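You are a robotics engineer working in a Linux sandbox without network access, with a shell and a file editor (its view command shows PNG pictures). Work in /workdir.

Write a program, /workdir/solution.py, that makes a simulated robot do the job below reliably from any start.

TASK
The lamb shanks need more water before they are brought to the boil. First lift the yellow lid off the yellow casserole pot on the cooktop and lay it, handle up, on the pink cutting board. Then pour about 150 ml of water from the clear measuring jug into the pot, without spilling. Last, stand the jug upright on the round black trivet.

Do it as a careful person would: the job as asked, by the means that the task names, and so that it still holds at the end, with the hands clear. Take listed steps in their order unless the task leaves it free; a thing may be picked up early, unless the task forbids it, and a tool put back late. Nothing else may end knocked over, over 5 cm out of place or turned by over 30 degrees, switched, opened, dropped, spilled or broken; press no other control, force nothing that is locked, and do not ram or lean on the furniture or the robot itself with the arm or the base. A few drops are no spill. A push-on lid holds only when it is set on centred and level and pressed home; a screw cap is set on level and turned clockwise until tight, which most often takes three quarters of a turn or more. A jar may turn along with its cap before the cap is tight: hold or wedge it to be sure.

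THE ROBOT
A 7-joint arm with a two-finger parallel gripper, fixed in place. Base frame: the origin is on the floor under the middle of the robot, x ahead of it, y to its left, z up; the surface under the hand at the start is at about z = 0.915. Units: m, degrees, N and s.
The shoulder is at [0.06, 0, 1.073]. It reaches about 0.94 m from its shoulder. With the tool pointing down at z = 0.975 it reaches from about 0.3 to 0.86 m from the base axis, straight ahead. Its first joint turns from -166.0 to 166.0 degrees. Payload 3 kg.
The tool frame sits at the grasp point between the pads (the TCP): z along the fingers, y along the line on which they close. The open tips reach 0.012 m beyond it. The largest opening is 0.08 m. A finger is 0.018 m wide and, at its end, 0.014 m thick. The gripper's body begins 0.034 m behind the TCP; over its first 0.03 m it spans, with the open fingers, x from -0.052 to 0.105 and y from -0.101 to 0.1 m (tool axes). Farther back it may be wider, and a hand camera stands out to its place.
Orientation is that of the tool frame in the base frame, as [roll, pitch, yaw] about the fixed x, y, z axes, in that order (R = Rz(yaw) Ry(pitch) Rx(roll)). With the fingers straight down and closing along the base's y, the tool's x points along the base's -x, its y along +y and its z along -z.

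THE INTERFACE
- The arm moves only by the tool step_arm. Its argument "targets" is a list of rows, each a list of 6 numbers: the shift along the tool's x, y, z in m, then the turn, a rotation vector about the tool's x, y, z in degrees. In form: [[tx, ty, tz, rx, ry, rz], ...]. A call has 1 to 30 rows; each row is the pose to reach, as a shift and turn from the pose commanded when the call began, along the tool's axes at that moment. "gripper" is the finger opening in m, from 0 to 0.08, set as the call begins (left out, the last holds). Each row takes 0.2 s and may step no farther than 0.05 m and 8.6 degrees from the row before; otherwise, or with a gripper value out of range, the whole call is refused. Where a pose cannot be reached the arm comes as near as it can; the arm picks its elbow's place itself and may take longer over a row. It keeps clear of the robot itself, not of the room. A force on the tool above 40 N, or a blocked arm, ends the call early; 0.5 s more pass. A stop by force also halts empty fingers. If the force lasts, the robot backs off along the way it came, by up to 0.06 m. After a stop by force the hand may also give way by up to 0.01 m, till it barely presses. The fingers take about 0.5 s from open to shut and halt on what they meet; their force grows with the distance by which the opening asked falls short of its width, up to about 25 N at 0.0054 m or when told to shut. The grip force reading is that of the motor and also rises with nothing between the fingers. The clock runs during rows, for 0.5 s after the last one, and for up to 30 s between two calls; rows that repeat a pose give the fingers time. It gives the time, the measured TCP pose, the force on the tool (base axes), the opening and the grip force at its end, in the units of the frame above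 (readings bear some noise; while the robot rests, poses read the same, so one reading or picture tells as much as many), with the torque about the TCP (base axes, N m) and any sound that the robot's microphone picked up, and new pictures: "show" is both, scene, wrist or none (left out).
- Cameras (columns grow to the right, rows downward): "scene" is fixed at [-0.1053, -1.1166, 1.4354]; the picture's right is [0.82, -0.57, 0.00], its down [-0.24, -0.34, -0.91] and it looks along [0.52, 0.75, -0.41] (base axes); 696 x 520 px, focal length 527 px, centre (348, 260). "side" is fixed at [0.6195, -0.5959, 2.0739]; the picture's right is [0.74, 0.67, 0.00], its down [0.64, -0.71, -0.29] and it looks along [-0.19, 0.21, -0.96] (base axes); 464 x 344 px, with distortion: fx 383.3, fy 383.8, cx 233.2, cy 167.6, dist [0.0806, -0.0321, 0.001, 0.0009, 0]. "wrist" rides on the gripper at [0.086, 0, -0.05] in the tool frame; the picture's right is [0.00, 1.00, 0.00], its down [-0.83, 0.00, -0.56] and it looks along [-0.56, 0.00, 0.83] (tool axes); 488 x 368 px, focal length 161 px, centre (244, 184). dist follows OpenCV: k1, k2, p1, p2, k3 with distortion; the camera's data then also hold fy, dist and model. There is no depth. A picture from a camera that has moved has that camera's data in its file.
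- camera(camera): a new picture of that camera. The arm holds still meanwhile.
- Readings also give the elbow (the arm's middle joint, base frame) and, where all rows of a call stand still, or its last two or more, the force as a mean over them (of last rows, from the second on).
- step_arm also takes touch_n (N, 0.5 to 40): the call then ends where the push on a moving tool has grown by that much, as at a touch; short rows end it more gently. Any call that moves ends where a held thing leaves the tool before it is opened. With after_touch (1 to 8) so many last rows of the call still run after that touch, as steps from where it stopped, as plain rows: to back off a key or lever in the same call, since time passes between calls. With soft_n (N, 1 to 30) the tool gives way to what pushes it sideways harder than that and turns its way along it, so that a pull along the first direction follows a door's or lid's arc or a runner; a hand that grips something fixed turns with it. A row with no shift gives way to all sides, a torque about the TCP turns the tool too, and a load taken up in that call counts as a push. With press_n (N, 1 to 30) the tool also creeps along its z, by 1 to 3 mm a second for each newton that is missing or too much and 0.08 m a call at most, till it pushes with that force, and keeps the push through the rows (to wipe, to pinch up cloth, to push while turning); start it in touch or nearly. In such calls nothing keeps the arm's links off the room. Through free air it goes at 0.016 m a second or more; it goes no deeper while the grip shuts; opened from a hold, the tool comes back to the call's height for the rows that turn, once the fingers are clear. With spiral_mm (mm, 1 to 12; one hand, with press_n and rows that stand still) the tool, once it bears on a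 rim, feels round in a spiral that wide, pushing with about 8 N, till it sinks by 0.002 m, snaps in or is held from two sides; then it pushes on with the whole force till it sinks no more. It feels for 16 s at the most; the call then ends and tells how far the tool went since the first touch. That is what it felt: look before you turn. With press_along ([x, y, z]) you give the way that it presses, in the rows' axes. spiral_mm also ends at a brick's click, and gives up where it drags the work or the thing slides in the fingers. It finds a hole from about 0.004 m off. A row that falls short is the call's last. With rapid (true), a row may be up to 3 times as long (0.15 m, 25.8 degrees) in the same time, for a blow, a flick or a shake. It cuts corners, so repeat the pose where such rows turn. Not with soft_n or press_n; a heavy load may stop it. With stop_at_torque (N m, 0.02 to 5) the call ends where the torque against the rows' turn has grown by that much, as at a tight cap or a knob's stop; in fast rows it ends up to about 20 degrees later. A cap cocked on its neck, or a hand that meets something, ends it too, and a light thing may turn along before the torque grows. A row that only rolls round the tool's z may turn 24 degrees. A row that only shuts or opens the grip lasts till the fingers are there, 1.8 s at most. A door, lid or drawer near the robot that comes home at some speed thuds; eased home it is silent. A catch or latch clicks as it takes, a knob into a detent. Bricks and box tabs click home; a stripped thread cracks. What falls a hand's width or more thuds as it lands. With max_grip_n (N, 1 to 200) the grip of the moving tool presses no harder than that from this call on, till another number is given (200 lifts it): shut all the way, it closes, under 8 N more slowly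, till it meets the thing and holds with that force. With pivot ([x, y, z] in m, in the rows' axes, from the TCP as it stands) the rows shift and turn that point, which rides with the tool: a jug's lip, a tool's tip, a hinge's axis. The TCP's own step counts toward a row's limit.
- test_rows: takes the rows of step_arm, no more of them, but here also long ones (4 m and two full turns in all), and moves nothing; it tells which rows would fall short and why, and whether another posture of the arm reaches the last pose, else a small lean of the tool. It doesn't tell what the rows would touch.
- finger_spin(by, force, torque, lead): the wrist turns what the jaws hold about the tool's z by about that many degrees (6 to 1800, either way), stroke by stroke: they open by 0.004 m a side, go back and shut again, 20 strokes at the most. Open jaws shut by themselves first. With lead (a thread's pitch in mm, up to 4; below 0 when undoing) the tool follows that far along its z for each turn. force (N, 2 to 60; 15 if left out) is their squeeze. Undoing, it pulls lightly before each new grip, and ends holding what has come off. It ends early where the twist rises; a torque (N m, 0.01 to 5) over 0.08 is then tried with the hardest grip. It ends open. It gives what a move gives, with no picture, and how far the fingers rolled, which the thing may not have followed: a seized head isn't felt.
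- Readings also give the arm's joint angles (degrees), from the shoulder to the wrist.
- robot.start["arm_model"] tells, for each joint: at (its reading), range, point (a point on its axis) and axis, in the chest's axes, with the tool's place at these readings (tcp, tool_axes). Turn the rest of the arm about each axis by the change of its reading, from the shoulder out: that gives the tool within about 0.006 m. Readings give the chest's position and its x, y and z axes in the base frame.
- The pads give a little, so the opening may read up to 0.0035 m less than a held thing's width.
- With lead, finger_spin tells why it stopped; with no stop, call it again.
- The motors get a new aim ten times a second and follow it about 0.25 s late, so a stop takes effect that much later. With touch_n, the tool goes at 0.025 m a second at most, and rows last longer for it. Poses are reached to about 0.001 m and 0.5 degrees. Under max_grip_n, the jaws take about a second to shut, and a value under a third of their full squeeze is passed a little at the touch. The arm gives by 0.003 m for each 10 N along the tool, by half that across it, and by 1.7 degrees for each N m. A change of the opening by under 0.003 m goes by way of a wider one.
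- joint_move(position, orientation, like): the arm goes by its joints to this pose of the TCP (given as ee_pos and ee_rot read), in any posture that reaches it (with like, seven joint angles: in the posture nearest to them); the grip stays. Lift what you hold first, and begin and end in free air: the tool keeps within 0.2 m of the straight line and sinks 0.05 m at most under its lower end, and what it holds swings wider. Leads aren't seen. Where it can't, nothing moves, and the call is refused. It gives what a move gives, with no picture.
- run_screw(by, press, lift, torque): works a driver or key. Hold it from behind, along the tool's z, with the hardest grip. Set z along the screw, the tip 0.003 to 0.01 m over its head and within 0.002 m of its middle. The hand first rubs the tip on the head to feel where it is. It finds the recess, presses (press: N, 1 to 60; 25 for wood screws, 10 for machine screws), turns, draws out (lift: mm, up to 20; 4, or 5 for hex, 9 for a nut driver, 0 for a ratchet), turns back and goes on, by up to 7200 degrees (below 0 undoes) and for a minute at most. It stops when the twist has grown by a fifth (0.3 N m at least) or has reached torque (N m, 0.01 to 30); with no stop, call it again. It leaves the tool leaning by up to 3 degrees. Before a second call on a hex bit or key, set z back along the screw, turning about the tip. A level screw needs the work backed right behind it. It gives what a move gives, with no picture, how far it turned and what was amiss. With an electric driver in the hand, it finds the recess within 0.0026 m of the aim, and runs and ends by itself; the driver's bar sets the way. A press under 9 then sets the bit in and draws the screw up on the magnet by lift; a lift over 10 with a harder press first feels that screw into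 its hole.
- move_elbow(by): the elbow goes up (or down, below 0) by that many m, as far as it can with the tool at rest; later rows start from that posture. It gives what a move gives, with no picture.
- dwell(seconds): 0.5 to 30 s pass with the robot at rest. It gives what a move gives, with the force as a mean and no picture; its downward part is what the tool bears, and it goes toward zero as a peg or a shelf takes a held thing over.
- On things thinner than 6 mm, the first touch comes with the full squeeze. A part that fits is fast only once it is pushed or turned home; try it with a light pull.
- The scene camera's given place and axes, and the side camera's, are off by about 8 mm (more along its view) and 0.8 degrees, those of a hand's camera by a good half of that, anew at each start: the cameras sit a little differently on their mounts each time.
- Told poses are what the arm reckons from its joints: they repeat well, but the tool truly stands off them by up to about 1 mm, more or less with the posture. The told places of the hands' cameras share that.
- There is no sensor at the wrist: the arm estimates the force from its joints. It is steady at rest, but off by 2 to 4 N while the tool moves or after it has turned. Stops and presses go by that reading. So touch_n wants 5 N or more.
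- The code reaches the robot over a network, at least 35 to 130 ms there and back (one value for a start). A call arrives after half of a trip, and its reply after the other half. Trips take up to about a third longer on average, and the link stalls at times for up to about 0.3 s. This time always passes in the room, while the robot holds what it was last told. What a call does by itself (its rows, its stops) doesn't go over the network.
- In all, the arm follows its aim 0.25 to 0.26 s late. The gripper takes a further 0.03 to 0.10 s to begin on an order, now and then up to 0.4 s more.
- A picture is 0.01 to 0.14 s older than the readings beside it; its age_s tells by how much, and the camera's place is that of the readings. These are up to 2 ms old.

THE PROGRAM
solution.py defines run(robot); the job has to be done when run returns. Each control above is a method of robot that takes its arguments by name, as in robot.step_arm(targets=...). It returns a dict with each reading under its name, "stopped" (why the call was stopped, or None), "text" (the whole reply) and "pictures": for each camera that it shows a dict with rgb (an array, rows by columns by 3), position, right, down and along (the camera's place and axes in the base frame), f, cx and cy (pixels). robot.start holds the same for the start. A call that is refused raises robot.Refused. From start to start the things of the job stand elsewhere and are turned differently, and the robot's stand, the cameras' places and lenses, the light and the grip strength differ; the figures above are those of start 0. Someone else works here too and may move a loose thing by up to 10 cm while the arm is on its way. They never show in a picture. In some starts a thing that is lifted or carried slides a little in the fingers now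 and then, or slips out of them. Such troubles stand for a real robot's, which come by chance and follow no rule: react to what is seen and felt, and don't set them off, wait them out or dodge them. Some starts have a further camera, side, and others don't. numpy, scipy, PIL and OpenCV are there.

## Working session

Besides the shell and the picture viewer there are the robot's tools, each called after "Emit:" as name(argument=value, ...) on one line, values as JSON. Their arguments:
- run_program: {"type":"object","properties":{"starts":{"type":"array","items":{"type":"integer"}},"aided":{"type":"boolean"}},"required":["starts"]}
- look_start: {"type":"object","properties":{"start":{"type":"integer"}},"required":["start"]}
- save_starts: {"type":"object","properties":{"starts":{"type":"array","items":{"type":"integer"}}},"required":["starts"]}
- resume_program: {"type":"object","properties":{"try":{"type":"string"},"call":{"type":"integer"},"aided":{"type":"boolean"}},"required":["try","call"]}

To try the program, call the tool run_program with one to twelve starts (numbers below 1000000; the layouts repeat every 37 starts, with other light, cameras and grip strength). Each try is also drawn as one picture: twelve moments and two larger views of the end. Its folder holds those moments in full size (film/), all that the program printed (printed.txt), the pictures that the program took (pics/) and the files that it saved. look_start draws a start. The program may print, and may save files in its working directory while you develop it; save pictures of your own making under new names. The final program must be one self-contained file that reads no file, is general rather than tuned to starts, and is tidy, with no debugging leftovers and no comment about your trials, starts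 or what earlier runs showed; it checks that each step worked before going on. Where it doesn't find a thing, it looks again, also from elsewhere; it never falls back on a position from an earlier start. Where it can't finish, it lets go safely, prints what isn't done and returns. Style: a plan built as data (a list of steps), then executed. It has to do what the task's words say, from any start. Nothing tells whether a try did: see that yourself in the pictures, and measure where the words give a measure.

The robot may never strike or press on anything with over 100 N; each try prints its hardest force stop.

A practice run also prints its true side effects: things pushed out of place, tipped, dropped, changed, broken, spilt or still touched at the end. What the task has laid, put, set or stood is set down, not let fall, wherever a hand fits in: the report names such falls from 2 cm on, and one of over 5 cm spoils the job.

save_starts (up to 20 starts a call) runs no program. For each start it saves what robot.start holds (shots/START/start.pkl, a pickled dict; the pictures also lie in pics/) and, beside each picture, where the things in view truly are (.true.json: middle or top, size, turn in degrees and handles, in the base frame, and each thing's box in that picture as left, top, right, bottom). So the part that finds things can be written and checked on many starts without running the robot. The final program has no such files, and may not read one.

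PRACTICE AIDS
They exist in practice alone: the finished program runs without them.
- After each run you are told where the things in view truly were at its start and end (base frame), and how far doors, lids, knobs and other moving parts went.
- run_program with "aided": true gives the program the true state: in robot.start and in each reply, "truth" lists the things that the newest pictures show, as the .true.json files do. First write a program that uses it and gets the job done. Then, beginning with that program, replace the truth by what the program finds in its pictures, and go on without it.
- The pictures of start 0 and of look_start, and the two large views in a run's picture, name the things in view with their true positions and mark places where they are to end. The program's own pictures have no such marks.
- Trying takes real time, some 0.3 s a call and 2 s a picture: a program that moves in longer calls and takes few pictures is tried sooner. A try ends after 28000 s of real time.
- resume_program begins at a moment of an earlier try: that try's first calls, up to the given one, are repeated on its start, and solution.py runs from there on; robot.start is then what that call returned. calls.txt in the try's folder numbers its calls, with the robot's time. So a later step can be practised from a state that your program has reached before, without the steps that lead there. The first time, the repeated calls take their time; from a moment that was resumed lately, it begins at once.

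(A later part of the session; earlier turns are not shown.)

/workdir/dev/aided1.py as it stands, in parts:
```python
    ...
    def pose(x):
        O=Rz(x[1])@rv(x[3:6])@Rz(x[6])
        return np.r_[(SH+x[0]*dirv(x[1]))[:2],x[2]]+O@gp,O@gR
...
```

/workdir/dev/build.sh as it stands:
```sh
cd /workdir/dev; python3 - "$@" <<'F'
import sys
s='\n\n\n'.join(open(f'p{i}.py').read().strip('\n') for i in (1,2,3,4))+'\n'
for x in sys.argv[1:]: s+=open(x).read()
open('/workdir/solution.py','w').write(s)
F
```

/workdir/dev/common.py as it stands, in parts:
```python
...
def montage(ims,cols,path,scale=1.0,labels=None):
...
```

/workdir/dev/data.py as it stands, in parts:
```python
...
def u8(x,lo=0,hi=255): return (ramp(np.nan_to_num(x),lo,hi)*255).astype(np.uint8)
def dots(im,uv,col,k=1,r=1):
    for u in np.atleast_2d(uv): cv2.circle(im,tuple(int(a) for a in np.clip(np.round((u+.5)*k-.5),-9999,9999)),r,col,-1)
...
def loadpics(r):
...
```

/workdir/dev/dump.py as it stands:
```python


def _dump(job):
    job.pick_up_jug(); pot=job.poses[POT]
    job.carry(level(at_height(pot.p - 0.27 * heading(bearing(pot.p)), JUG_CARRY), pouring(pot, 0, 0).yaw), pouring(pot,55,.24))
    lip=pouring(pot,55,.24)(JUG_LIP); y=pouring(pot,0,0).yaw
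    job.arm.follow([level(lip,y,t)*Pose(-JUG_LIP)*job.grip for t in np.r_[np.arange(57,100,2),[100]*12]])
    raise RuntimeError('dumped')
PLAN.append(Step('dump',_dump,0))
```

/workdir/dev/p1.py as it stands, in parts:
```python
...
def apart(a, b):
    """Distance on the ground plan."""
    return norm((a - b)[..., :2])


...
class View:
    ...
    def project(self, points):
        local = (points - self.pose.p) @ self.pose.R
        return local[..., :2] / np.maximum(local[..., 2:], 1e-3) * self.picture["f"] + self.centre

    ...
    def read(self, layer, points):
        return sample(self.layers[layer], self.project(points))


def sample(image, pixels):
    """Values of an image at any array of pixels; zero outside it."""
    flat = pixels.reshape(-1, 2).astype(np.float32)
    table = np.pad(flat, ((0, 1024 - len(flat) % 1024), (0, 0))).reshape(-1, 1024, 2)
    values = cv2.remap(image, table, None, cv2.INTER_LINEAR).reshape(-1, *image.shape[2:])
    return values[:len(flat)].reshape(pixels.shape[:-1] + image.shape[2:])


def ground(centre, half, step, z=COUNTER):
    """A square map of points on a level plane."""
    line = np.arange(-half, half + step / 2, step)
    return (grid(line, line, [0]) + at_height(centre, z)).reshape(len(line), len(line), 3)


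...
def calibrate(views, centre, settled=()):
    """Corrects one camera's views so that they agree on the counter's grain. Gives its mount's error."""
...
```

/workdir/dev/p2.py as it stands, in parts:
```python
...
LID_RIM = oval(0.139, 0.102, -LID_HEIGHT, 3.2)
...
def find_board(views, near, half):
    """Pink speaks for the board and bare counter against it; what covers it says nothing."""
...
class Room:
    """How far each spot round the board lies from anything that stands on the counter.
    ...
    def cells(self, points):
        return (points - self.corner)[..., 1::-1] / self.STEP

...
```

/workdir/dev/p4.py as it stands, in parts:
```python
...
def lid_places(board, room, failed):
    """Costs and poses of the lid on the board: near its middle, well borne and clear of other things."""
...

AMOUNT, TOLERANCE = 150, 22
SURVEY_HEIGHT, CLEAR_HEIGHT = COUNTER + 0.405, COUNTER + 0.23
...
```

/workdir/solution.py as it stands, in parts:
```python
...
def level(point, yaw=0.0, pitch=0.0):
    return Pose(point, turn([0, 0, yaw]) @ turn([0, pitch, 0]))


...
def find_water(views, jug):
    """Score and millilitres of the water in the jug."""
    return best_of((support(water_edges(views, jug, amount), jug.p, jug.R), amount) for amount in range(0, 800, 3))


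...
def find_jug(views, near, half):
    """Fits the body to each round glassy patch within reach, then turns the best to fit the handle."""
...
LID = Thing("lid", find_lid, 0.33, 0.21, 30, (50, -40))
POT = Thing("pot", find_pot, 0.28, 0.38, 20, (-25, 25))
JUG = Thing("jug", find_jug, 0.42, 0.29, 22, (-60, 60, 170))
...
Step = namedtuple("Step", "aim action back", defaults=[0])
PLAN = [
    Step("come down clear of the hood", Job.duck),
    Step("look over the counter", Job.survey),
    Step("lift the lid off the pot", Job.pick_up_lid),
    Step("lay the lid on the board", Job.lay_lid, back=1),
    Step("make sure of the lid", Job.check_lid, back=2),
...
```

View /tmp/a.png

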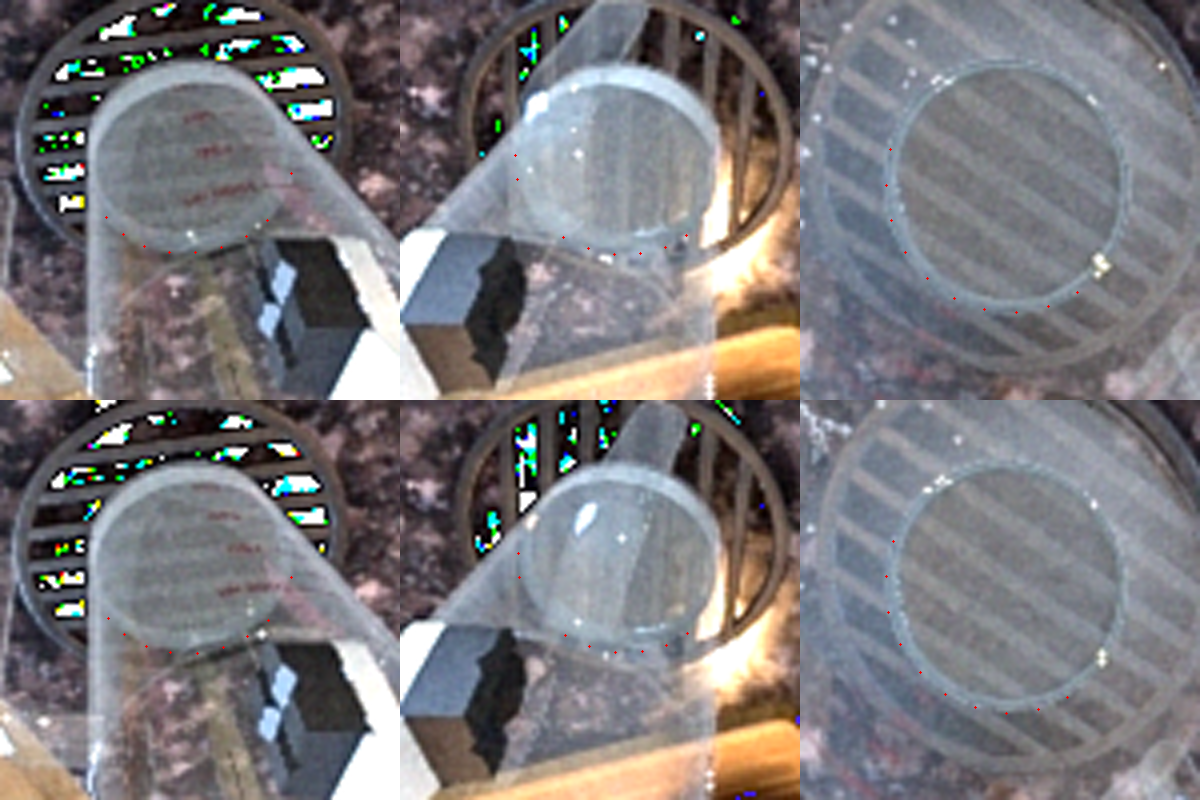

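```bash
cd /workdir/dev; cp ../solution.py /workdir/dev/final_v1.txt; tail -2 ../runs/041_start1015/calls.txt; cat > t36.py <<'E'
from data import *
V=loadpics('041_start1015'); I={v.i:v for v in V}
for ids in ((70,73,75),):
    t=[I[i] for i in ids]; s,j=find_jug(t,np.array([.363,-.33,.915]),.26); print(s,j.p,find_water(t,j),[(round(float(a),2),b) for a,b in (find_water([v],j) for v in t)])
E
python3 t36.py
grep -h -m1 'pick_up_jug.gauge' ../runs/0{17,18,32,36,37,38,39}_*/printed.txt | awk '{print $8}' | sort -n | uniq -c | tr '\n' ';'; echo; grep -h -m1 'check_jug.gauge' ../runs/0{32,36,37,38,39}_*/printed.txt | awk '{print $8}' | sort -n | uniq -c | tr '\n' ';'
cat > only.py <<'E'


def _setup(job):
    job.poses={POT:level((.671,-.116,.915),75),LID:level((.74,-.566,1),0),JUG:level((.318,-.794,.933),0)}
PLAN[:]=[Step('setup',_setup),PLAN[-1]]
E
sh build.sh logw.py dump.py only.py
```

```text
149 290.2 s camera
150 294.8 s step_arm
0.6827145 [ 0.366 -0.317  0.916] (np.float32(0.57387143), 294) [(0.51, 288), (0.49, 297), (0.43, 297)]
      1 285;      2 288;      2 291;      9 294;     11 297;     12 300;      7 303;      3 306;      1 309;
      1 129;      3 138;      6 141;      3 144;      2 147;      6 150;      5 153;      2 156;      1 159;      4 162;
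```

Emit:
resume_program(try="041_start1015", call=150)

```text
start 1015: the program ran to its end; ended at 418 s after 62 calls; force stops 0; side effects: none; picture: runs/042_start1015/film.png
truly, at the start (base frame, m): casserole lid middle [0.678, -0.159, 1.06], turned -119.0 degrees; pink cutting board middle [0.769, -0.554, 0.922], turned 170.0 degrees; measuring jug middle [0.363, -0.33, 0.987], turned -112.0 degrees; casserole pot middle [0.671, -0.116, 0.97], turned -105.0 degrees; trivet top [0.318, -0.794, 0.933], turned 154.0 degrees; onion wedge middle [0.599, -0.116, 0.969], turned 44.0 degrees; onion wedge middle [0.665, -0.07, 0.981], turned -148.0 degrees; lamb shank middle [0.626, -0.142, 0.952], turned -101.0 degrees
truly, at the end (base frame, m): casserole lid middle [0.74, -0.566, 0.966], turned -51.0 degrees; pink cutting board middle [0.769, -0.554, 0.922], turned 170.0 degrees; measuring jug middle [0.309, -0.783, 1.005], turned 142.0 degrees; casserole pot middle [0.671, -0.116, 0.97], turned -105.0 degrees; trivet top [0.318, -0.794, 0.933], turned 154.0 degrees; trivet middle [0.318, -0.794, 0.924], turned 154.0 degrees; mushroom gills middle [0.534, -0.81, 0.958], turned -70.0 degrees; mushroom gills middle [0.538, -0.797, 0.958], turned -70.0 degrees; mushroom gills middle [0.54, -0.83, 0.958], turned -70.0 degrees; mushroom gills middle [0.555, -0.788, 0.958], turned -70.0 degrees; mushroom stem middle [0.565, -0.815, 0.969], turned -70.0 degrees; mushroom gills middle [0.55, -0.844, 0.958], turned -70.0 degrees; mushroom gills middle [0.574, -0.784, 0.958], turned -70.0 degrees; portobello mushroom middle [0.565, -0.815, 0.951], turned -70.0 degrees; mushroom gills middle [0.563, -0.846, 0.958], turned -70.0 degrees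; mushroom gills middle [0.585, -0.791, 0.958], turned -70.0 degrees
truly, parts that move: back right burner knob turns from 0 (shut) to 190 (open) degrees: 0 at the start, 0 to 0 on the way, 0 at the end; front right burner knob turns from 0 (shut) to 190 (open) degrees: 0 at the start, 0 to 0 on the way, 0 at the end; top kitchen unit drawer slides from 0 (shut) to 635 (open) mm: 0 at the start, 0 to 0 on the way, 0 at the end; oven dial turns from 0 (shut) to 240 (open) degrees: 0 at the start, 0 to 0 on the way, 0 at the end
```

```bash
cd /workdir/dev; sh build.sh; grep -v '^#' ../runs/042_start1015/printed.txt | cut -c1-170 | head -8
```

```text
@ 8 pick_up_jug.locate find_jug 0.455 [ 0.3183 -0.7901  0.9305] y-38.8 t0.0  0.5s
@ 8 pick_up_jug.gauge find_water 0.3029 168 ML 168 0.1s
@ 11 pick_up_jug.take fit_jug 0.5284 [ 0.324  -0.7946  0.9305] y-38.8 t0.0  0.0s
Could not dump: the jug is no longer where it was
@ 18 pick_up_jug.locate find_jug 0.4672 [ 0.316  -0.7909  0.9289] y-38.6 t0.0  0.4s
@ 18 pick_up_jug.gauge find_water 0.2495 141 ML 141 0.1s
@ 21 pick_up_jug.take fit_jug 0.6223 [ 0.3242 -0.7941  0.9289] y-38.6 t0.0  0.0s
Could not dump: the jug is no longer where it was
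```

```bash
cd /workdir/dev; M=$(python3 -c "
from data import *
V=loadpics('041_start1015')[:6]
print([round(float(x),5) for x in calibrate(V,np.mean([v.pose.p for v in V],0))])"); echo $M; sed -i "s/^PLAN\[:\]/    job.arm.mounts['wrist']=np.array($M)\nPLAN[:]/" only.py; sh build.sh logw.py dump.py only.py
```

```text
[0.0036, -0.00093, -0.00778, -0.29023, -0.06479, -0.52705]
```

Emit:
resume_program(try="041_start1015", call=150)

```text
start 1015: the program ran to its end; ended at 372 s after 37 calls; force stops 0; side effects: water jug tipped; spilled 138 ml or g; water jug is still touched; something was spilt; picture: runs/043_start1015/film.png
truly, at the start (base frame, m): casserole lid middle [0.678, -0.159, 1.06], turned -119.0 degrees; pink cutting board middle [0.769, -0.554, 0.922], turned 170.0 degrees; measuring jug middle [0.363, -0.33, 0.987], turned -112.0 degrees; casserole pot middle [0.671, -0.116, 0.97], turned -105.0 degrees; trivet top [0.318, -0.794, 0.933], turned 154.0 degrees; onion wedge middle [0.599, -0.116, 0.969], turned 44.0 degrees; onion wedge middle [0.665, -0.07, 0.981], turned -148.0 degrees; lamb shank middle [0.626, -0.142, 0.952], turned -101.0 degrees
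truly, at the end (base frame, m): casserole lid middle [0.74, -0.566, 0.966], turned -51.0 degrees; pink cutting board middle [0.769, -0.554, 0.922], turned 170.0 degrees; measuring jug middle [0.452, -0.016, 1.213], turned -114.0 degrees; casserole pot middle [0.671, -0.116, 0.97], turned -105.0 degrees; trivet top [0.318, -0.794, 0.933], turned 154.0 degrees; onion wedge middle [0.599, -0.116, 0.969], turned 44.0 degrees; onion wedge middle [0.612, -0.065, 0.97], turned 71.0 degrees; onion wedge middle [0.665, -0.07, 0.981], turned -148.0 degrees; lamb shank middle [0.626, -0.142, 0.952], turned -101.0 degrees; lamb shank middle [0.689, -0.039, 0.956], turned 162.0 degrees; lamb shank middle [0.694, -0.159, 0.952], turned 76.0 degrees; back right burner knob middle [0.274, -0.08, 0.848], turned to 0.0 degrees (shut 0.0, open 190.0); front right burner knob middle [0.274, -0.18, 0.848], turned to 0.0 degrees (shut 0.0, open 190.0)
truly, parts that move: top kitchen unit drawer slides from 0 (shut) to 635 (open) mm: 0 at the start, 0 to 0 on the way, 0 at the end; back right burner knob turns from 0 (shut) to 190 (open) degrees: 0 at the start, 0 to 0 on the way, 0 at the end; front right burner knob turns from 0 (shut) to 190 (open) degrees: 0 at the start, 0 to 0 on the way, 0 at the end; oven dial turns from 0 (shut) to 240 (open) degrees: 0 at the start, 0 to 0 on the way, 0 at the end
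```

```bash
cd /workdir/dev; sed -i 's/^AMOUNT, TOLERANCE = 150, 22/AMOUNT, TOLERANCE = 150, 30/' p4.py; sh build.sh; cat > t37.py <<'E'
from data import *
ims=[]
for r,b in (('041_start1020',(.716,-.516)),('041_start1023',(.641,-.56)),('041_start1017',(.774,-.529)),('041_start1015',(.769,-.554)),('040_start1006',(.782,.443)),('037_start111',(.642,-.396)),('037_start104',(.74,.403)),('040_start1009',(.631,-.575))):
    V=loadpics(r)[:6]; s,board=find_board(V,np.r_[b,0],.35); room=Room(V,board)
    plane=ground(board.p,.36,.004); seen=[v.read('clear',plane)[...,None] for v in V]
    im=u8(sum(sample(v.rgb,v.project(plane))*w for v,w in zip(V,seen))/np.maximum(sum(seen),1),0,220); im=cv2.resize(im,None,fx=2,fy=2)
    m=cv2.resize(np.uint8(room.gaps<0),None,fx=2,fy=2); cv2.drawContours(im,cv2.findContours(m,cv2.RETR_LIST,cv2.CHAIN_APPROX_NONE)[0],-1,(255,0,0),1)
    c,l=min(lid_places(board,room,[]),key=score_of); dots(im,room.cells(l(LID_RIM)),(0,255,0),2); print(r,round(c,2),apart(l.p,board.p)); ims.append(im)
montage(ims,4,'/tmp/a.png')
E
python3 t37.py
```

```text
041_start1020 1.45 0.028284271247461936
041_start1023 1.48 0.02828427124746185
041_start1017 3.24 0.03605551275463991
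041_start1015 0.58 0.0
040_start1006 1.78 0.04000000000000001
037_start111 7.99 0.028284271247461874
037_start104 4.08 0.028284271247461933
040_start1009 0.28 0.0
```

View /tmp/a.png

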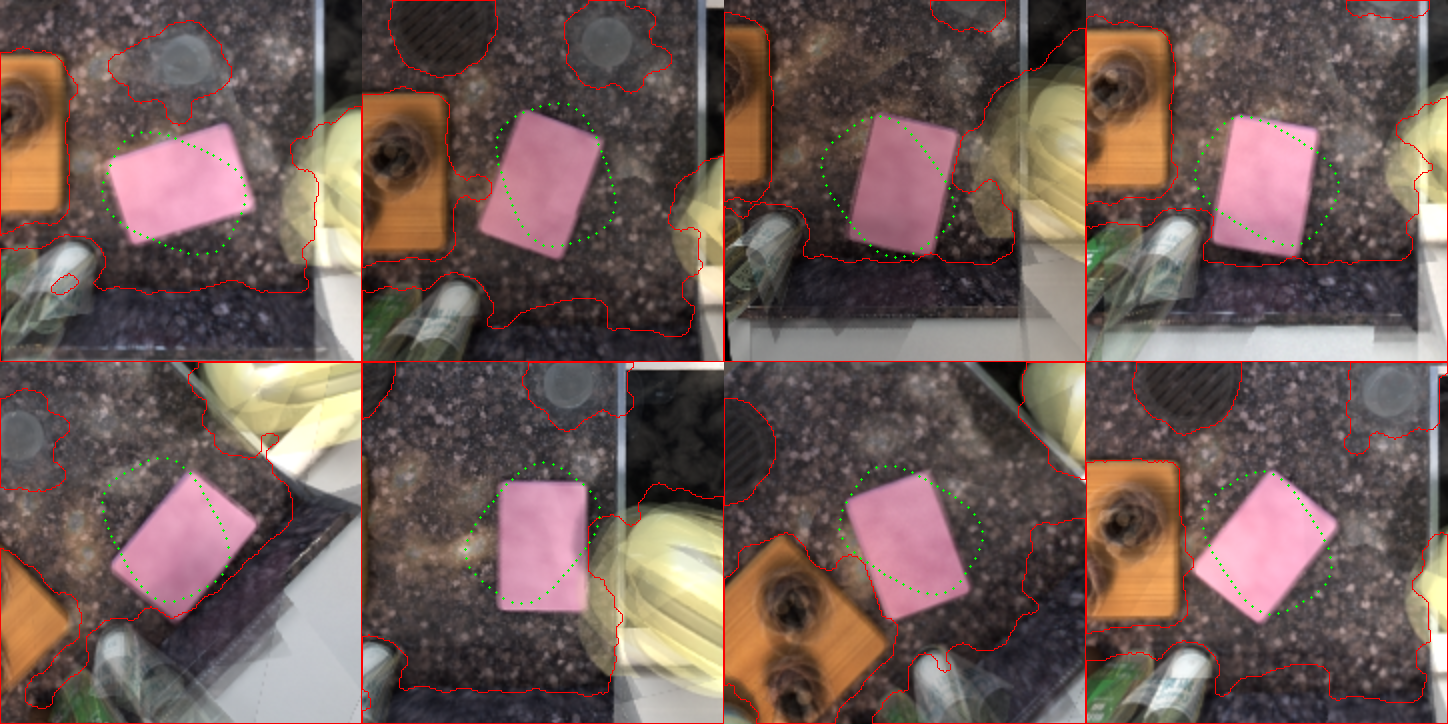

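Emit:
run_program(starts=[1024,1025,1026,1027,1028,1029,1030,1031,1032,1033,1034,1035])

```text
start 1024: the program ran to its end; ended at 174 s after 100 calls; force stops 0; side effects: none; picture: runs/044_start1024/film.png
truly, at the start (base frame, m): casserole lid middle [0.678, -0.159, 1.06], turned -119.0 degrees; pink cutting board middle [0.611, -0.427, 0.922], turned -18.0 degrees; measuring jug middle [0.279, -0.394, 0.987], turned -12.0 degrees; casserole pot middle [0.671, -0.117, 0.97], turned -105.0 degrees; trivet top [0.258, -0.607, 0.933], turned -107.0 degrees; trivet middle [0.258, -0.607, 0.924], turned -107.0 degrees
truly, at the end (base frame, m): casserole lid middle [0.615, -0.44, 0.966], turned -157.0 degrees; pink cutting board middle [0.611, -0.427, 0.922], turned -18.0 degrees; measuring jug middle [0.27, -0.603, 1.005], turned 21.0 degrees; casserole pot middle [0.671, -0.117, 0.97], turned -105.0 degrees; trivet top [0.258, -0.607, 0.933], turned -107.0 degrees; trivet middle [0.258, -0.607, 0.924], turned -107.0 degrees
truly, parts that move: front right burner knob turns from 0 (shut) to 190 (open) degrees: 0 at the start, 0 to 0 on the way, 0 at the end; back right burner knob turns from 0 (shut) to 190 (open) degrees: 0 at the start, 0 to 0 on the way, 0 at the end; top kitchen unit drawer slides from 0 (shut) to 635 (open) mm: 0 at the start, 0 to 0 on the way, 0 at the end; second kitchen unit drawer slides from 0 (shut) to 635 (open) mm: 0 at the start, 0 to 0 on the way, 0 at the end; oven dial turns from 0 (shut) to 240 (open) degrees: 0 at the start, 0 to 0 on the way, 0 at the end
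Poured about 150 ml.
Done.

start 1025: the program ran to its end; ended at 195 s after 110 calls; force stops 0; side effects: none; picture: runs/044_start1025/film.png
truly, at the start (base frame, m): casserole lid middle [0.678, -0.159, 1.06], turned -119.0 degrees; pink cutting board middle [0.554, -0.462, 0.922], turned -168.0 degrees; measuring jug middle [0.284, -0.379, 0.987], turned -156.0 degrees; casserole pot middle [0.671, -0.116, 0.97], turned -105.0 degrees; trivet top [0.246, -0.815, 0.933], turned -100.0 degrees
truly, at the end (base frame, m): casserole lid middle [0.554, -0.463, 0.966], turned 83.0 degrees; pink cutting board middle [0.554, -0.462, 0.922], turned -168.0 degrees; measuring jug middle [0.238, -0.802, 1.005], turned 131.0 degrees; casserole pot middle [0.671, -0.116, 0.97], turned -105.0 degrees; trivet top [0.246, -0.815, 0.933], turned -100.0 degrees
truly, parts that move: back right burner knob turns from 0 (shut) to 190 (open) degrees: 0 at the start, 0 to 0 on the way, 0 at the end; front right burner knob turns from 0 (shut) to 190 (open) degrees: 0 at the start, 0 to 0 on the way, 0 at the end; top kitchen unit drawer slides from 0 (shut) to 635 (open) mm: 0 at the start, 0 to 0 on the way, 0 at the end; oven dial turns from 0 (shut) to 240 (open) degrees: 0 at the start, 0 to 0 on the way, 0 at the end
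Poured about 129 ml.
Done.

start 1026: the program ran to its end; ended at 175 s after 99 calls; force stops 0; side effects: none; picture: runs/044_start1026/film.png
truly, at the start (base frame, m): casserole lid middle [0.45, 0.58, 1.06], turned -74.0 degrees; pink cutting board middle [0.735, 0.323, 0.922], turned 24.0 degrees; measuring jug middle [0.381, 0.246, 0.987], turned -50.0 degrees; casserole pot middle [0.415, 0.604, 0.97], turned -60.0 degrees; trivet top [0.576, -0.08, 0.933], turned -178.0 degrees; trivet middle [0.576, -0.08, 0.924], turned -178.0 degrees
truly, at the end (base frame, m): casserole lid middle [0.735, 0.324, 0.966], turned -86.0 degrees; pink cutting board middle [0.735, 0.323, 0.922], turned 24.0 degrees; measuring jug middle [0.584, -0.068, 1.005], turned 61.0 degrees; casserole pot middle [0.415, 0.604, 0.97], turned -60.0 degrees; trivet top [0.576, -0.08, 0.933], turned -178.0 degrees; trivet middle [0.576, -0.08, 0.924], turned -178.0 degrees; mushroom gills middle [0.803, 0.03, 0.958], turned -25.0 degrees; mushroom gills middle [0.809, 0.018, 0.958], turned -25.0 degrees; mushroom gills middle [0.808, 0.048, 0.958], turned -25.0 degrees; mushroom gills middle [0.828, 0.007, 0.958], turned -25.0 degrees; mushroom gills middle [0.819, 0.064, 0.958], turned -25.0 degrees; mushroom stem middle [0.834, 0.036, 0.969], turned -25.0 degrees; mushroom gills middle [0.844, 0.005, 0.958], turned -25.0 degrees; mushroom gills middle [0.832, 0.067, 0.958], turned -25.0 degrees; portobello mushroom middle [0.834, 0.036, 0.951], turned -25.0 degrees
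truly, parts that move: top kitchen unit drawer slides from 0 (shut) to 635 (open) mm: 0 at the start, 0 to 0 on the way, 0 at the end; front right burner knob turns from 0 (shut) to 190 (open) degrees: 0 at the start, 0 to 0 on the way, 0 at the end; back right burner knob turns from 0 (shut) to 190 (open) degrees: 0 at the start, 0 to 0 on the way, 0 at the end; second kitchen unit drawer slides from 0 (shut) to 635 (open) mm: 0 at the start, 0 to 0 on the way, 0 at the end
Poured about 150 ml.
Done.

start 1027: the program ran to its end; ended at 189 s after 103 calls; force stops 0; side effects: none; picture: runs/044_start1027/film.png
truly, at the start (base frame, m): casserole lid middle [0.109, 0.728, 1.06], turned -29.0 degrees; pink cutting board middle [0.505, 0.663, 0.922], turned -90.0 degrees; measuring jug middle [0.308, 0.296, 0.987], turned -74.0 degrees; casserole pot middle [0.066, 0.721, 0.97], turned -15.0 degrees; trivet top [0.705, 0.288, 0.933], turned 83.0 degrees; onion wedge middle [0.066, 0.649, 0.969], turned 134.0 degrees; onion wedge middle [0.015, 0.662, 0.97], turned 162.0 degrees
truly, at the end (base frame, m): casserole lid middle [0.506, 0.663, 0.966], turned -159.0 degrees; pink cutting board middle [0.505, 0.663, 0.922], turned -90.0 degrees; measuring jug middle [0.694, 0.301, 1.005], turned 131.0 degrees; casserole pot middle [0.066, 0.721, 0.97], turned -15.0 degrees; trivet top [0.705, 0.288, 0.933], turned 83.0 degrees; trivet middle [0.705, 0.288, 0.924], turned 83.0 degrees
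truly, parts that move: back right burner knob turns from 0 (shut) to 190 (open) degrees: 0 at the start, 0 to 0 on the way, 0 at the end; front right burner knob turns from 0 (shut) to 190 (open) degrees: 0 at the start, 0 to 0 on the way, 0 at the end; top kitchen unit drawer slides from 0 (shut) to 635 (open) mm: 0 at the start, 0 to 0 on the way, 0 at the end; oven dial turns from 0 (shut) to 240 (open) degrees: 0 at the start, 0 to 0 on the way, 0 at the end
Poured about 150 ml.
Done.

start 1028: the program ran to its end; ended at 193 s after 106 calls; force stops 0; side effects: none; picture: runs/044_start1028/film.png
truly, at the start (base frame, m): casserole lid middle [0.678, -0.209, 1.06], turned -119.0 degrees; pink cutting board middle [0.65, -0.574, 0.922], turned 162.0 degrees; measuring jug middle [0.397, -0.469, 0.987], turned 92.0 degrees; casserole pot middle [0.671, -0.166, 0.97], turned -105.0 degrees; trivet top [0.282, -0.745, 0.933], turned -99.0 degrees
truly, at the end (base frame, m): casserole lid middle [0.648, -0.573, 0.966], turned -87.0 degrees; pink cutting board middle [0.65, -0.574, 0.922], turned 162.0 degrees; measuring jug middle [0.284, -0.729, 1.005], turned 92.0 degrees; casserole pot middle [0.671, -0.166, 0.97], turned -105.0 degrees; trivet top [0.282, -0.745, 0.933], turned -99.0 degrees
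truly, parts that move: front right burner knob turns from 0 (shut) to 190 (open) degrees: 0 at the start, 0 to 0 on the way, 0 at the end; back right burner knob turns from 0 (shut) to 190 (open) degrees: 0 at the start, 0 to 0 on the way, 0 at the end; top kitchen unit drawer slides from 0 (shut) to 635 (open) mm: 0 at the start, 0 to 0 on the way, 0 at the end; second kitchen unit drawer slides from 0 (shut) to 635 (open) mm: 0 at the start, 0 to 0 on the way, 0 at the end; oven dial turns from 0 (shut) to 240 (open) degrees: 0 at the start, 0 to 0 on the way, 0 at the end
Poured about 162 ml.
Done.

start 1029: the program ran to its end; ended at 185 s after 105 calls; force stops 0; side effects: none; picture: runs/044_start1029/film.png
truly, at the start (base frame, m): casserole lid middle [0.45, 0.721, 1.06], turned -74.0 degrees; pink cutting board middle [0.74, 0.403, 0.922], turned -160.0 degrees; measuring jug middle [0.333, 0.366, 0.987], turned 91.0 degrees; casserole pot middle [0.415, 0.746, 0.97], turned -60.0 degrees; trivet top [0.557, 0.038, 0.933], turned 131.0 degrees; front right burner knob middle [0.179, 0.42, 0.848], turned to 0.0 degrees (shut 0.0, open 190.0); lamb shank middle [0.401, 0.696, 0.952], turned -56.0 degrees; back right burner knob middle [0.109, 0.49, 0.848], turned to 0.0 degrees (shut 0.0, open 190.0); onion wedge middle [0.378, 0.774, 0.981], turned -103.0 degrees
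truly, at the end (base frame, m): casserole lid middle [0.715, 0.419, 0.966], turned -121.0 degrees; pink cutting board middle [0.74, 0.403, 0.922], turned -160.0 degrees; measuring jug middle [0.569, 0.046, 1.005], turned 52.0 degrees; casserole pot middle [0.415, 0.746, 0.97], turned -60.0 degrees; trivet top [0.557, 0.038, 0.933], turned 131.0 degrees; trivet middle [0.557, 0.038, 0.924], turned 131.0 degrees; mushroom gills middle [0.803, 0.171, 0.958], turned -25.0 degrees; mushroom gills middle [0.809, 0.159, 0.958], turned -25.0 degrees; mushroom gills middle [0.808, 0.189, 0.958], turned -25.0 degrees; mushroom gills middle [0.828, 0.148, 0.958], turned -25.0 degrees; mushroom stem middle [0.834, 0.177, 0.969], turned -25.0 degrees; mushroom gills middle [0.819, 0.205, 0.958], turned -25.0 degrees; mushroom gills middle [0.844, 0.146, 0.958], turned -25.0 degrees
truly, parts that move: front right burner knob turns from 0 (shut) to 190 (open) degrees: 0 at the start, 0 to 0 on the way, 0 at the end; back right burner knob turns from 0 (shut) to 190 (open) degrees: 0 at the start, 0 to 0 on the way, 0 at the end
Poured about 147 ml.
Done.

start 1030: the program ran to its end; ended at 195 s after 106 calls; force stops 0; side effects: none; picture: runs/044_start1030/film.png
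truly, at the start (base frame, m): casserole lid middle [0.678, -0.159, 1.06], turned -119.0 degrees; pink cutting board middle [0.63, -0.558, 0.922], turned 24.0 degrees; measuring jug middle [0.307, -0.381, 0.987], turned 83.0 degrees; casserole pot middle [0.671, -0.117, 0.97], turned -105.0 degrees; trivet top [0.255, -0.596, 0.933], turned -8.0 degrees; onion wedge middle [0.599, -0.116, 0.969], turned 44.0 degrees
truly, at the end (base frame, m): casserole lid middle [0.628, -0.555, 0.966], turned -75.0 degrees; pink cutting board middle [0.63, -0.558, 0.922], turned 24.0 degrees; measuring jug middle [0.271, -0.592, 1.005], turned 22.0 degrees; casserole pot middle [0.671, -0.117, 0.97], turned -105.0 degrees; trivet top [0.255, -0.596, 0.933], turned -8.0 degrees; trivet middle [0.255, -0.596, 0.924], turned -8.0 degrees
truly, parts that move: back right burner knob turns from 0 (shut) to 190 (open) degrees: 0 at the start, 0 to 0 on the way, 0 at the end; front right burner knob turns from 0 (shut) to 190 (open) degrees: 0 at the start, 0 to 0 on the way, 0 at the end; oven dial turns from 0 (shut) to 240 (open) degrees: 0 at the start, 0 to 0 on the way, 0 at the end; top kitchen unit drawer slides from 0 (shut) to 635 (open) mm: 0 at the start, 0 to 0 on the way, 0 at the end
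Poured about 150 ml.
Done.

start 1031: the program ran to its end; ended at 182 s after 101 calls; force stops 0; side effects: none; picture: runs/044_start1031/film.png
truly, at the start (base frame, m): casserole lid middle [0.678, -0.209, 1.06], turned -119.0 degrees; pink cutting board middle [0.708, -0.494, 0.922], turned 1.0 degrees; measuring jug middle [0.294, -0.371, 0.987], turned 90.0 degrees; casserole pot middle [0.671, -0.166, 0.97], turned -105.0 degrees; trivet top [0.415, -0.642, 0.933], turned 0.0 degrees
truly, at the end (base frame, m): casserole lid middle [0.707, -0.52, 0.966], turned -69.0 degrees; pink cutting board middle [0.708, -0.494, 0.922], turned 1.0 degrees; measuring jug middle [0.423, -0.629, 1.005], turned 62.0 degrees; casserole pot middle [0.671, -0.166, 0.97], turned -105.0 degrees; trivet top [0.415, -0.642, 0.933], turned 0.0 degrees; trivet middle [0.415, -0.642, 0.924], turned 0.0 degrees; front right burner knob middle [0.274, -0.23, 0.848], turned to 0.0 degrees (shut 0.0, open 190.0)
truly, parts that move: front right burner knob turns from 0 (shut) to 190 (open) degrees: 0 at the start, 0 to 0 on the way, 0 at the end; back right burner knob turns from 0 (shut) to 190 (open) degrees: 0 at the start, 0 to 0 on the way, 0 at the end; top kitchen unit drawer slides from 0 (shut) to 635 (open) mm: 0 at the start, 0 to 0 on the way, 0 at the end; oven dial turns from 0 (shut) to 240 (open) degrees: 0 at the start, 0 to 0 on the way, 0 at the end
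Poured about 129 ml.
Done.

start 1032: the program ran to its end; ended at 230 s after 125 calls; force stops 0; side effects: none; picture: runs/044_start1032/film.png
truly, at the start (base frame, m): casserole lid middle [0.678, -0.159, 1.06], turned -119.0 degrees; pink cutting board middle [0.56, -0.462, 0.922], turned 39.0 degrees; measuring jug middle [0.241, -0.349, 0.987], turned -86.0 degrees; casserole pot middle [0.671, -0.117, 0.97], turned -105.0 degrees; trivet top [0.269, -0.659, 0.933], turned 132.0 degrees
truly, at the end (base frame, m): casserole lid middle [0.558, -0.463, 0.966], turned 110.0 degrees; pink cutting board middle [0.56, -0.462, 0.922], turned 39.0 degrees; measuring jug middle [0.284, -0.656, 1.005], turned 22.0 degrees; casserole pot middle [0.671, -0.117, 0.97], turned -105.0 degrees; trivet top [0.269, -0.659, 0.933], turned 132.0 degrees; trivet middle [0.269, -0.659, 0.924], turned 132.0 degrees
truly, parts that move: front right burner knob turns from 0 (shut) to 190 (open) degrees: 0 at the start, 0 to 0 on the way, 0 at the end; back right burner knob turns from 0 (shut) to 190 (open) degrees: 0 at the start, 0 to 0 on the way, 0 at the end; top kitchen unit drawer slides from 0 (shut) to 635 (open) mm: 0 at the start, 0 to 0 on the way, 0 at the end; oven dial turns from 0 (shut) to 240 (open) degrees: 0 at the start, 0 to 0 on the way, 0 at the end
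Poured about 162 ml.
Done.

start 1033: the program ran to its end; ended at 190 s after 108 calls; force stops 0; side effects: none; picture: runs/044_start1033/film.png
truly, at the start (base frame, m): casserole lid middle [0.728, -0.109, 1.06], turned -119.0 degrees; pink cutting board middle [0.711, -0.524, 0.922], turned 117.0 degrees; measuring jug middle [0.444, -0.369, 0.987], turned 6.0 degrees; casserole pot middle [0.721, -0.066, 0.97], turned -105.0 degrees; trivet top [0.42, -0.557, 0.933], turned -2.0 degrees
truly, at the end (base frame, m): casserole lid middle [0.711, -0.522, 0.966], turned -172.0 degrees; pink cutting board middle [0.711, -0.524, 0.922], turned 117.0 degrees; measuring jug middle [0.433, -0.55, 1.005], turned 32.0 degrees; casserole pot middle [0.721, -0.066, 0.97], turned -105.0 degrees; trivet top [0.42, -0.557, 0.933], turned -2.0 degrees; trivet middle [0.42, -0.557, 0.924], turned -2.0 degrees
truly, parts that move: front right burner knob turns from 0 (shut) to 190 (open) degrees: 0 at the start, 0 to 0 on the way, 0 at the end; back right burner knob turns from 0 (shut) to 190 (open) degrees: 0 at the start, 0 to 0 on the way, 0 at the end; top kitchen unit drawer slides from 0 (shut) to 635 (open) mm: 0 at the start, 0 to 0 on the way, 0 at the end; oven dial turns from 0 (shut) to 240 (open) degrees: 0 at the start, 0 to 0 on the way, 0 at the end
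Poured about 153 ml.
Done.

start 1034: the program ran to its end; ended at 181 s after 100 calls; force stops 0; side effects: none; picture: runs/044_start1034/film.png
truly, at the start (base frame, m): casserole lid middle [0.678, -0.109, 1.06], turned -119.0 degrees; pink cutting board middle [0.645, -0.497, 0.922], turned -98.0 degrees; measuring jug middle [0.361, -0.34, 0.987], turned 12.0 degrees; casserole pot middle [0.671, -0.066, 0.97], turned -105.0 degrees; trivet top [0.248, -0.669, 0.933], turned -161.0 degrees; onion wedge middle [0.612, -0.015, 0.97], turned 72.0 degrees; onion wedge middle [0.599, -0.066, 0.969], turned 44.0 degrees; onion wedge middle [0.665, -0.02, 0.981], turned -148.0 degrees; lamb shank middle [0.626, -0.092, 0.952], turned -101.0 degrees; lamb shank middle [0.689, 0.011, 0.956], turned 162.0 degrees; back right burner knob middle [0.274, -0.03, 0.848], turned to 0.0 degrees (shut 0.0, open 190.0)
truly, at the end (base frame, m): casserole lid middle [0.645, -0.497, 0.966], turned 152.0 degrees; pink cutting board middle [0.645, -0.497, 0.922], turned -98.0 degrees; measuring jug middle [0.265, -0.664, 1.005], turned 22.0 degrees; casserole pot middle [0.671, -0.066, 0.97], turned -105.0 degrees; trivet top [0.248, -0.669, 0.933], turned -161.0 degrees; trivet middle [0.248, -0.669, 0.924], turned -161.0 degrees
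truly, parts that move: back right burner knob turns from 0 (shut) to 190 (open) degrees: 0 at the start, 0 to 0 on the way, 0 at the end; front right burner knob turns from 0 (shut) to 190 (open) degrees: 0 at the start, 0 to 0 on the way, 0 at the end; oven dial turns from 0 (shut) to 240 (open) degrees: 0 at the start, 0 to 0 on the way, 0 at the end; top kitchen unit drawer slides from 0 (shut) to 635 (open) mm: 0 at the start, 0 to 0 on the way, 0 at the end; second kitchen unit drawer slides from 0 (shut) to 635 (open) mm: 0 at the start, 0 to 0 on the way, 0 at the end
Poured about 156 ml.
Done.

start 1035: the program ran to its end; ended at 176 s after 98 calls; force stops 0; side effects: none; picture: runs/044_start1035/film.png
truly, at the start (base frame, m): casserole lid middle [0.678, -0.209, 1.06], turned -119.0 degrees; pink cutting board middle [0.559, -0.564, 0.922], turned 16.0 degrees; measuring jug middle [0.266, -0.457, 0.987], turned 39.0 degrees; casserole pot middle [0.671, -0.167, 0.97], turned -105.0 degrees; trivet top [0.242, -0.676, 0.933], turned -87.0 degrees
truly, at the end (base frame, m): casserole lid middle [0.559, -0.564, 0.966], turned -94.0 degrees; pink cutting board middle [0.559, -0.564, 0.922], turned 16.0 degrees; measuring jug middle [0.255, -0.673, 1.005], turned 22.0 degrees; casserole pot middle [0.671, -0.167, 0.97], turned -105.0 degrees; trivet top [0.242, -0.676, 0.933], turned -87.0 degrees; trivet middle [0.242, -0.676, 0.924], turned -87.0 degrees
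truly, parts that move: front right burner knob turns from 0 (shut) to 190 (open) degrees: 0 at the start, 0 to 0 on the way, 0 at the end; back right burner knob turns from 0 (shut) to 190 (open) degrees: 0 at the start, 0 to 0 on the way, 0 at the end; top kitchen unit drawer slides from 0 (shut) to 635 (open) mm: 0 at the start, 0 to 0 on the way, 0 at the end; oven dial turns from 0 (shut) to 240 (open) degrees: 0 at the start, 0 to 0 on the way, 0 at the end
Poured about 144 ml.
Done.
```

```bash
cd /workdir/dev; cp ../solution.py final_v2.txt
cat > mkonly.py <<'E'
from data import *
r=sys.argv[1]; pot,lid,jug=[eval(a) for a in sys.argv[2:]]
V=loadpics(r)[:6]; M=[round(float(x),5) for x in calibrate(V,np.mean([v.pose.p for v in V],0))]
open('only.py','w').write(f'''

def _setup(job):
    job.poses={{POT:level({pot+(.915,)},75),LID:level({lid+(1,)},0),JUG:level({jug+(.933,)},0)}}
    job.arm.mounts['wrist']=np.array({M})
PLAN[:]=[Step('setup',_setup),PLAN[-1]]
''')
E
python3 mkonly.py 044_start1025 .671,-.116 .554,-.463 .246,-.815; sh build.sh logw.py dump.py only.py
```

```text
(no output)
```

Emit:
resume_program(try="044_start1025", call=110)

```text
start 1025: the program ran to its end; ended at 239 s after 21 calls; force stops 0; side effects: water jug tipped; spilled 144 ml or g; water jug is still touched; something was spilt; picture: runs/045_start1025/film.png
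truly, at the start (base frame, m): casserole lid middle [0.678, -0.159, 1.06], turned -119.0 degrees; pink cutting board middle [0.554, -0.462, 0.922], turned -168.0 degrees; measuring jug middle [0.284, -0.379, 0.987], turned -156.0 degrees; casserole pot middle [0.671, -0.116, 0.97], turned -105.0 degrees; trivet top [0.246, -0.815, 0.933], turned -100.0 degrees
truly, at the end (base frame, m): casserole lid middle [0.554, -0.463, 0.966], turned 83.0 degrees; pink cutting board middle [0.554, -0.462, 0.922], turned -168.0 degrees; measuring jug middle [0.451, -0.016, 1.213], turned -117.0 degrees; casserole pot middle [0.671, -0.116, 0.97], turned -105.0 degrees; trivet top [0.246, -0.815, 0.933], turned -100.0 degrees; onion wedge middle [0.665, -0.07, 0.981], turned -148.0 degrees; lamb shank middle [0.626, -0.142, 0.952], turned -101.0 degrees; lamb shank middle [0.689, -0.039, 0.956], turned 162.0 degrees; lamb shank middle [0.694, -0.159, 0.952], turned 76.0 degrees; back right burner knob middle [0.274, -0.08, 0.848], turned to 0.0 degrees (shut 0.0, open 190.0); front right burner knob middle [0.274, -0.18, 0.848], turned to 0.0 degrees (shut 0.0, open 190.0)
truly, parts that move: back right burner knob turns from 0 (shut) to 190 (open) degrees: 0 at the start, 0 to 0 on the way, 0 at the end; front right burner knob turns from 0 (shut) to 190 (open) degrees: 0 at the start, 0 to 0 on the way, 0 at the end; top kitchen unit drawer slides from 0 (shut) to 635 (open) mm: 0 at the start, 0 to 0 on the way, 0 at the end; second kitchen unit drawer slides from 0 (shut) to 635 (open) mm: 0 at the start, 0 to 0 on the way, 0 at the end; oven dial turns from 0 (shut) to 240 (open) degrees: 0 at the start, 0 to 0 on the way, 0 at the end
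```

```bash
cd /workdir/dev; python3 mkonly.py 044_start1031 .671,-.166 .707,-.52 .415,-.642; sh build.sh logw.py dump.py only.py
```

```text
(no output)
```

Emit:
resume_program(try="044_start1031", call=101)

```text
start 1031: the program ran to its end; ended at 328 s after 71 calls; force stops 0; side effects: none; picture: runs/046_start1031/film.png
truly, at the start (base frame, m): casserole lid middle [0.678, -0.209, 1.06], turned -119.0 degrees; pink cutting board middle [0.708, -0.494, 0.922], turned 1.0 degrees; measuring jug middle [0.294, -0.371, 0.987], turned 90.0 degrees; casserole pot middle [0.671, -0.166, 0.97], turned -105.0 degrees; trivet top [0.415, -0.642, 0.933], turned 0.0 degrees
truly, at the end (base frame, m): casserole lid middle [0.707, -0.52, 0.966], turned -69.0 degrees; pink cutting board middle [0.708, -0.494, 0.922], turned 1.0 degrees; measuring jug middle [0.403, -0.502, 0.994], turned 67.0 degrees; casserole pot middle [0.671, -0.166, 0.97], turned -105.0 degrees; trivet top [0.415, -0.642, 0.933], turned 0.0 degrees; trivet middle [0.415, -0.642, 0.924], turned 0.0 degrees; front right burner knob middle [0.274, -0.23, 0.848], turned to 0.0 degrees (shut 0.0, open 190.0); lamb shank middle [0.626, -0.192, 0.952], turned -101.0 degrees; top kitchen unit drawer middle [0.488, -0.606, 0.79], slid to 0.0 (shut 0.0, open 0.635); lamb shank middle [0.694, -0.209, 0.952], turned 76.0 degrees; onion wedge middle [0.612, -0.115, 0.97], turned 71.0 degrees; back right burner knob middle [0.274, -0.13, 0.848], turned to 0.0 degrees (shut 0.0, open 190.0)
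truly, parts that move: front right burner knob turns from 0 (shut) to 190 (open) degrees: 0 at the start, 0 to 0 on the way, 0 at the end; back right burner knob turns from 0 (shut) to 190 (open) degrees: 0 at the start, 0 to 0 on the way, 0 at the end; top kitchen unit drawer slides from 0 (shut) to 635 (open) mm: 0 at the start, 0 to 0 on the way, 0 at the end; oven dial turns from 0 (shut) to 240 (open) degrees: 0 at the start, 0 to 0 on the way, 0 at the end
```

```bash
cd /workdir/dev; sh build.sh; cmp ../solution.py final_v2.txt && echo restored
```

```text
restored
```

```bash
cd /workdir/dev; grep -v '^#' ../runs/046_start1031/printed.txt | cut -c1-150 | head -18; grep -B3 -m1 '^Could' ../runs/046_start1031/printed.txt | cut -c1-170
```

```text
@ 8 pick_up_jug.locate find_jug 0.6264 [ 0.4167 -0.642   0.9341] y-118.7 t0.0  0.4s
@ 8 pick_up_jug.gauge find_water 0.5321 165 ML 165 0.1s
@ 13 pick_up_jug.take fit_jug 0.6285 [ 0.4167 -0.641   0.9341] y-118.7 t0.0  0.0s
Could not dump: stopped in row 5: the held thing left the tool; the commanded pose is now the measured one
@ 25 pick_up_jug.locate find_jug 0.4474 [ 0.4291 -0.6361  0.9204] y-116.5 t0.0  0.4s
@ 25 pick_up_jug.gauge find_water 0.5446 258 ML 258 0.1s
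@ 28 pick_up_jug.take fit_jug 0.3864 [ 0.4282 -0.6382  0.9204] y-116.5 t0.0  0.0s
Could not dump: the fingers met something on the way
@ 36 pick_up_jug.locate find_jug 0.3363 [ 0.421  -0.6416  0.9091] y8.7 t0.0  0.5s
Could not dump: Thing(name='board', finder=<function _spy.<locals>.g at 0x7f13dfd49620>, sure=0.4, height=0.36, gaze=20, twists=(0, 40))
@ 44 pick_up_jug.locate find_jug 0.3129 [ 0.4208 -0.6413  0.9097] y8.7 t0.0  0.5s
Could not dump: Thing(name='board', finder=<function _spy.<locals>.g at 0x7f13dfd49620>, sure=0.4, height=0.36, gaze=20, twists=(0, 40))
@ 52 pick_up_jug.locate find_jug 0.3121 [ 0.4238 -0.6378  0.9094] y10.4 t0.0  0.5s
Could not dump: Thing(name='board', finder=<function _spy.<locals>.g at 0x7f13dfd49620>, sure=0.4, height=0.36, gaze=20, twists=(0, 40))
@ 60 pick_up_jug.locate find_jug 0.4452 [ 0.4287 -0.6359  0.9207] y-116.8 t0.0  0.5s
@ 60 pick_up_jug.gauge find_water 0.5377 264 ML 264 0.2s
@ 63 pick_up_jug.take fit_jug 0.4068 [ 0.4276 -0.6382  0.9207] y-116.8 t0.0  0.0s
@ 68 pick_up_jug.check_grip find_slip 0.4907 [ 0.4294 -0.6392  0.9732] y-114.5 t27.3 SLIP 10 2 0.3s
# 15 pick_up_jug.take t 210.3 [0.4667, -0.6139, 1.0512] [-176.1, 0.2, 119.4] F [-0.8, -0.1, 0.8] w 0.003 23.0 q [-52, 37, -5, 68, -1, 76, 5]   
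# 16 pick_up_jug.take t 213.7 [0.4098, -0.6455, 1.0943] [157.4, -0.1, 119.2] F [-0.4, -0.4, -3.1] w 0.003 23.3 q [-69, 38, 2, 61, 21, 84, -9]   
# 17 pick_up_jug.take t 215.6 [0.4097, -0.6461, 1.1289] [156.9, -0.3, 119.2] F [-0.2, -0.5, 0.4] w 0.0 17.9 q [-69, 40, 2, 54, 21, 90, -7] stopped in row 5: the held thin
Could not dump: stopped in row 5: the held thing left the tool; the commanded pose is now the measured one
```

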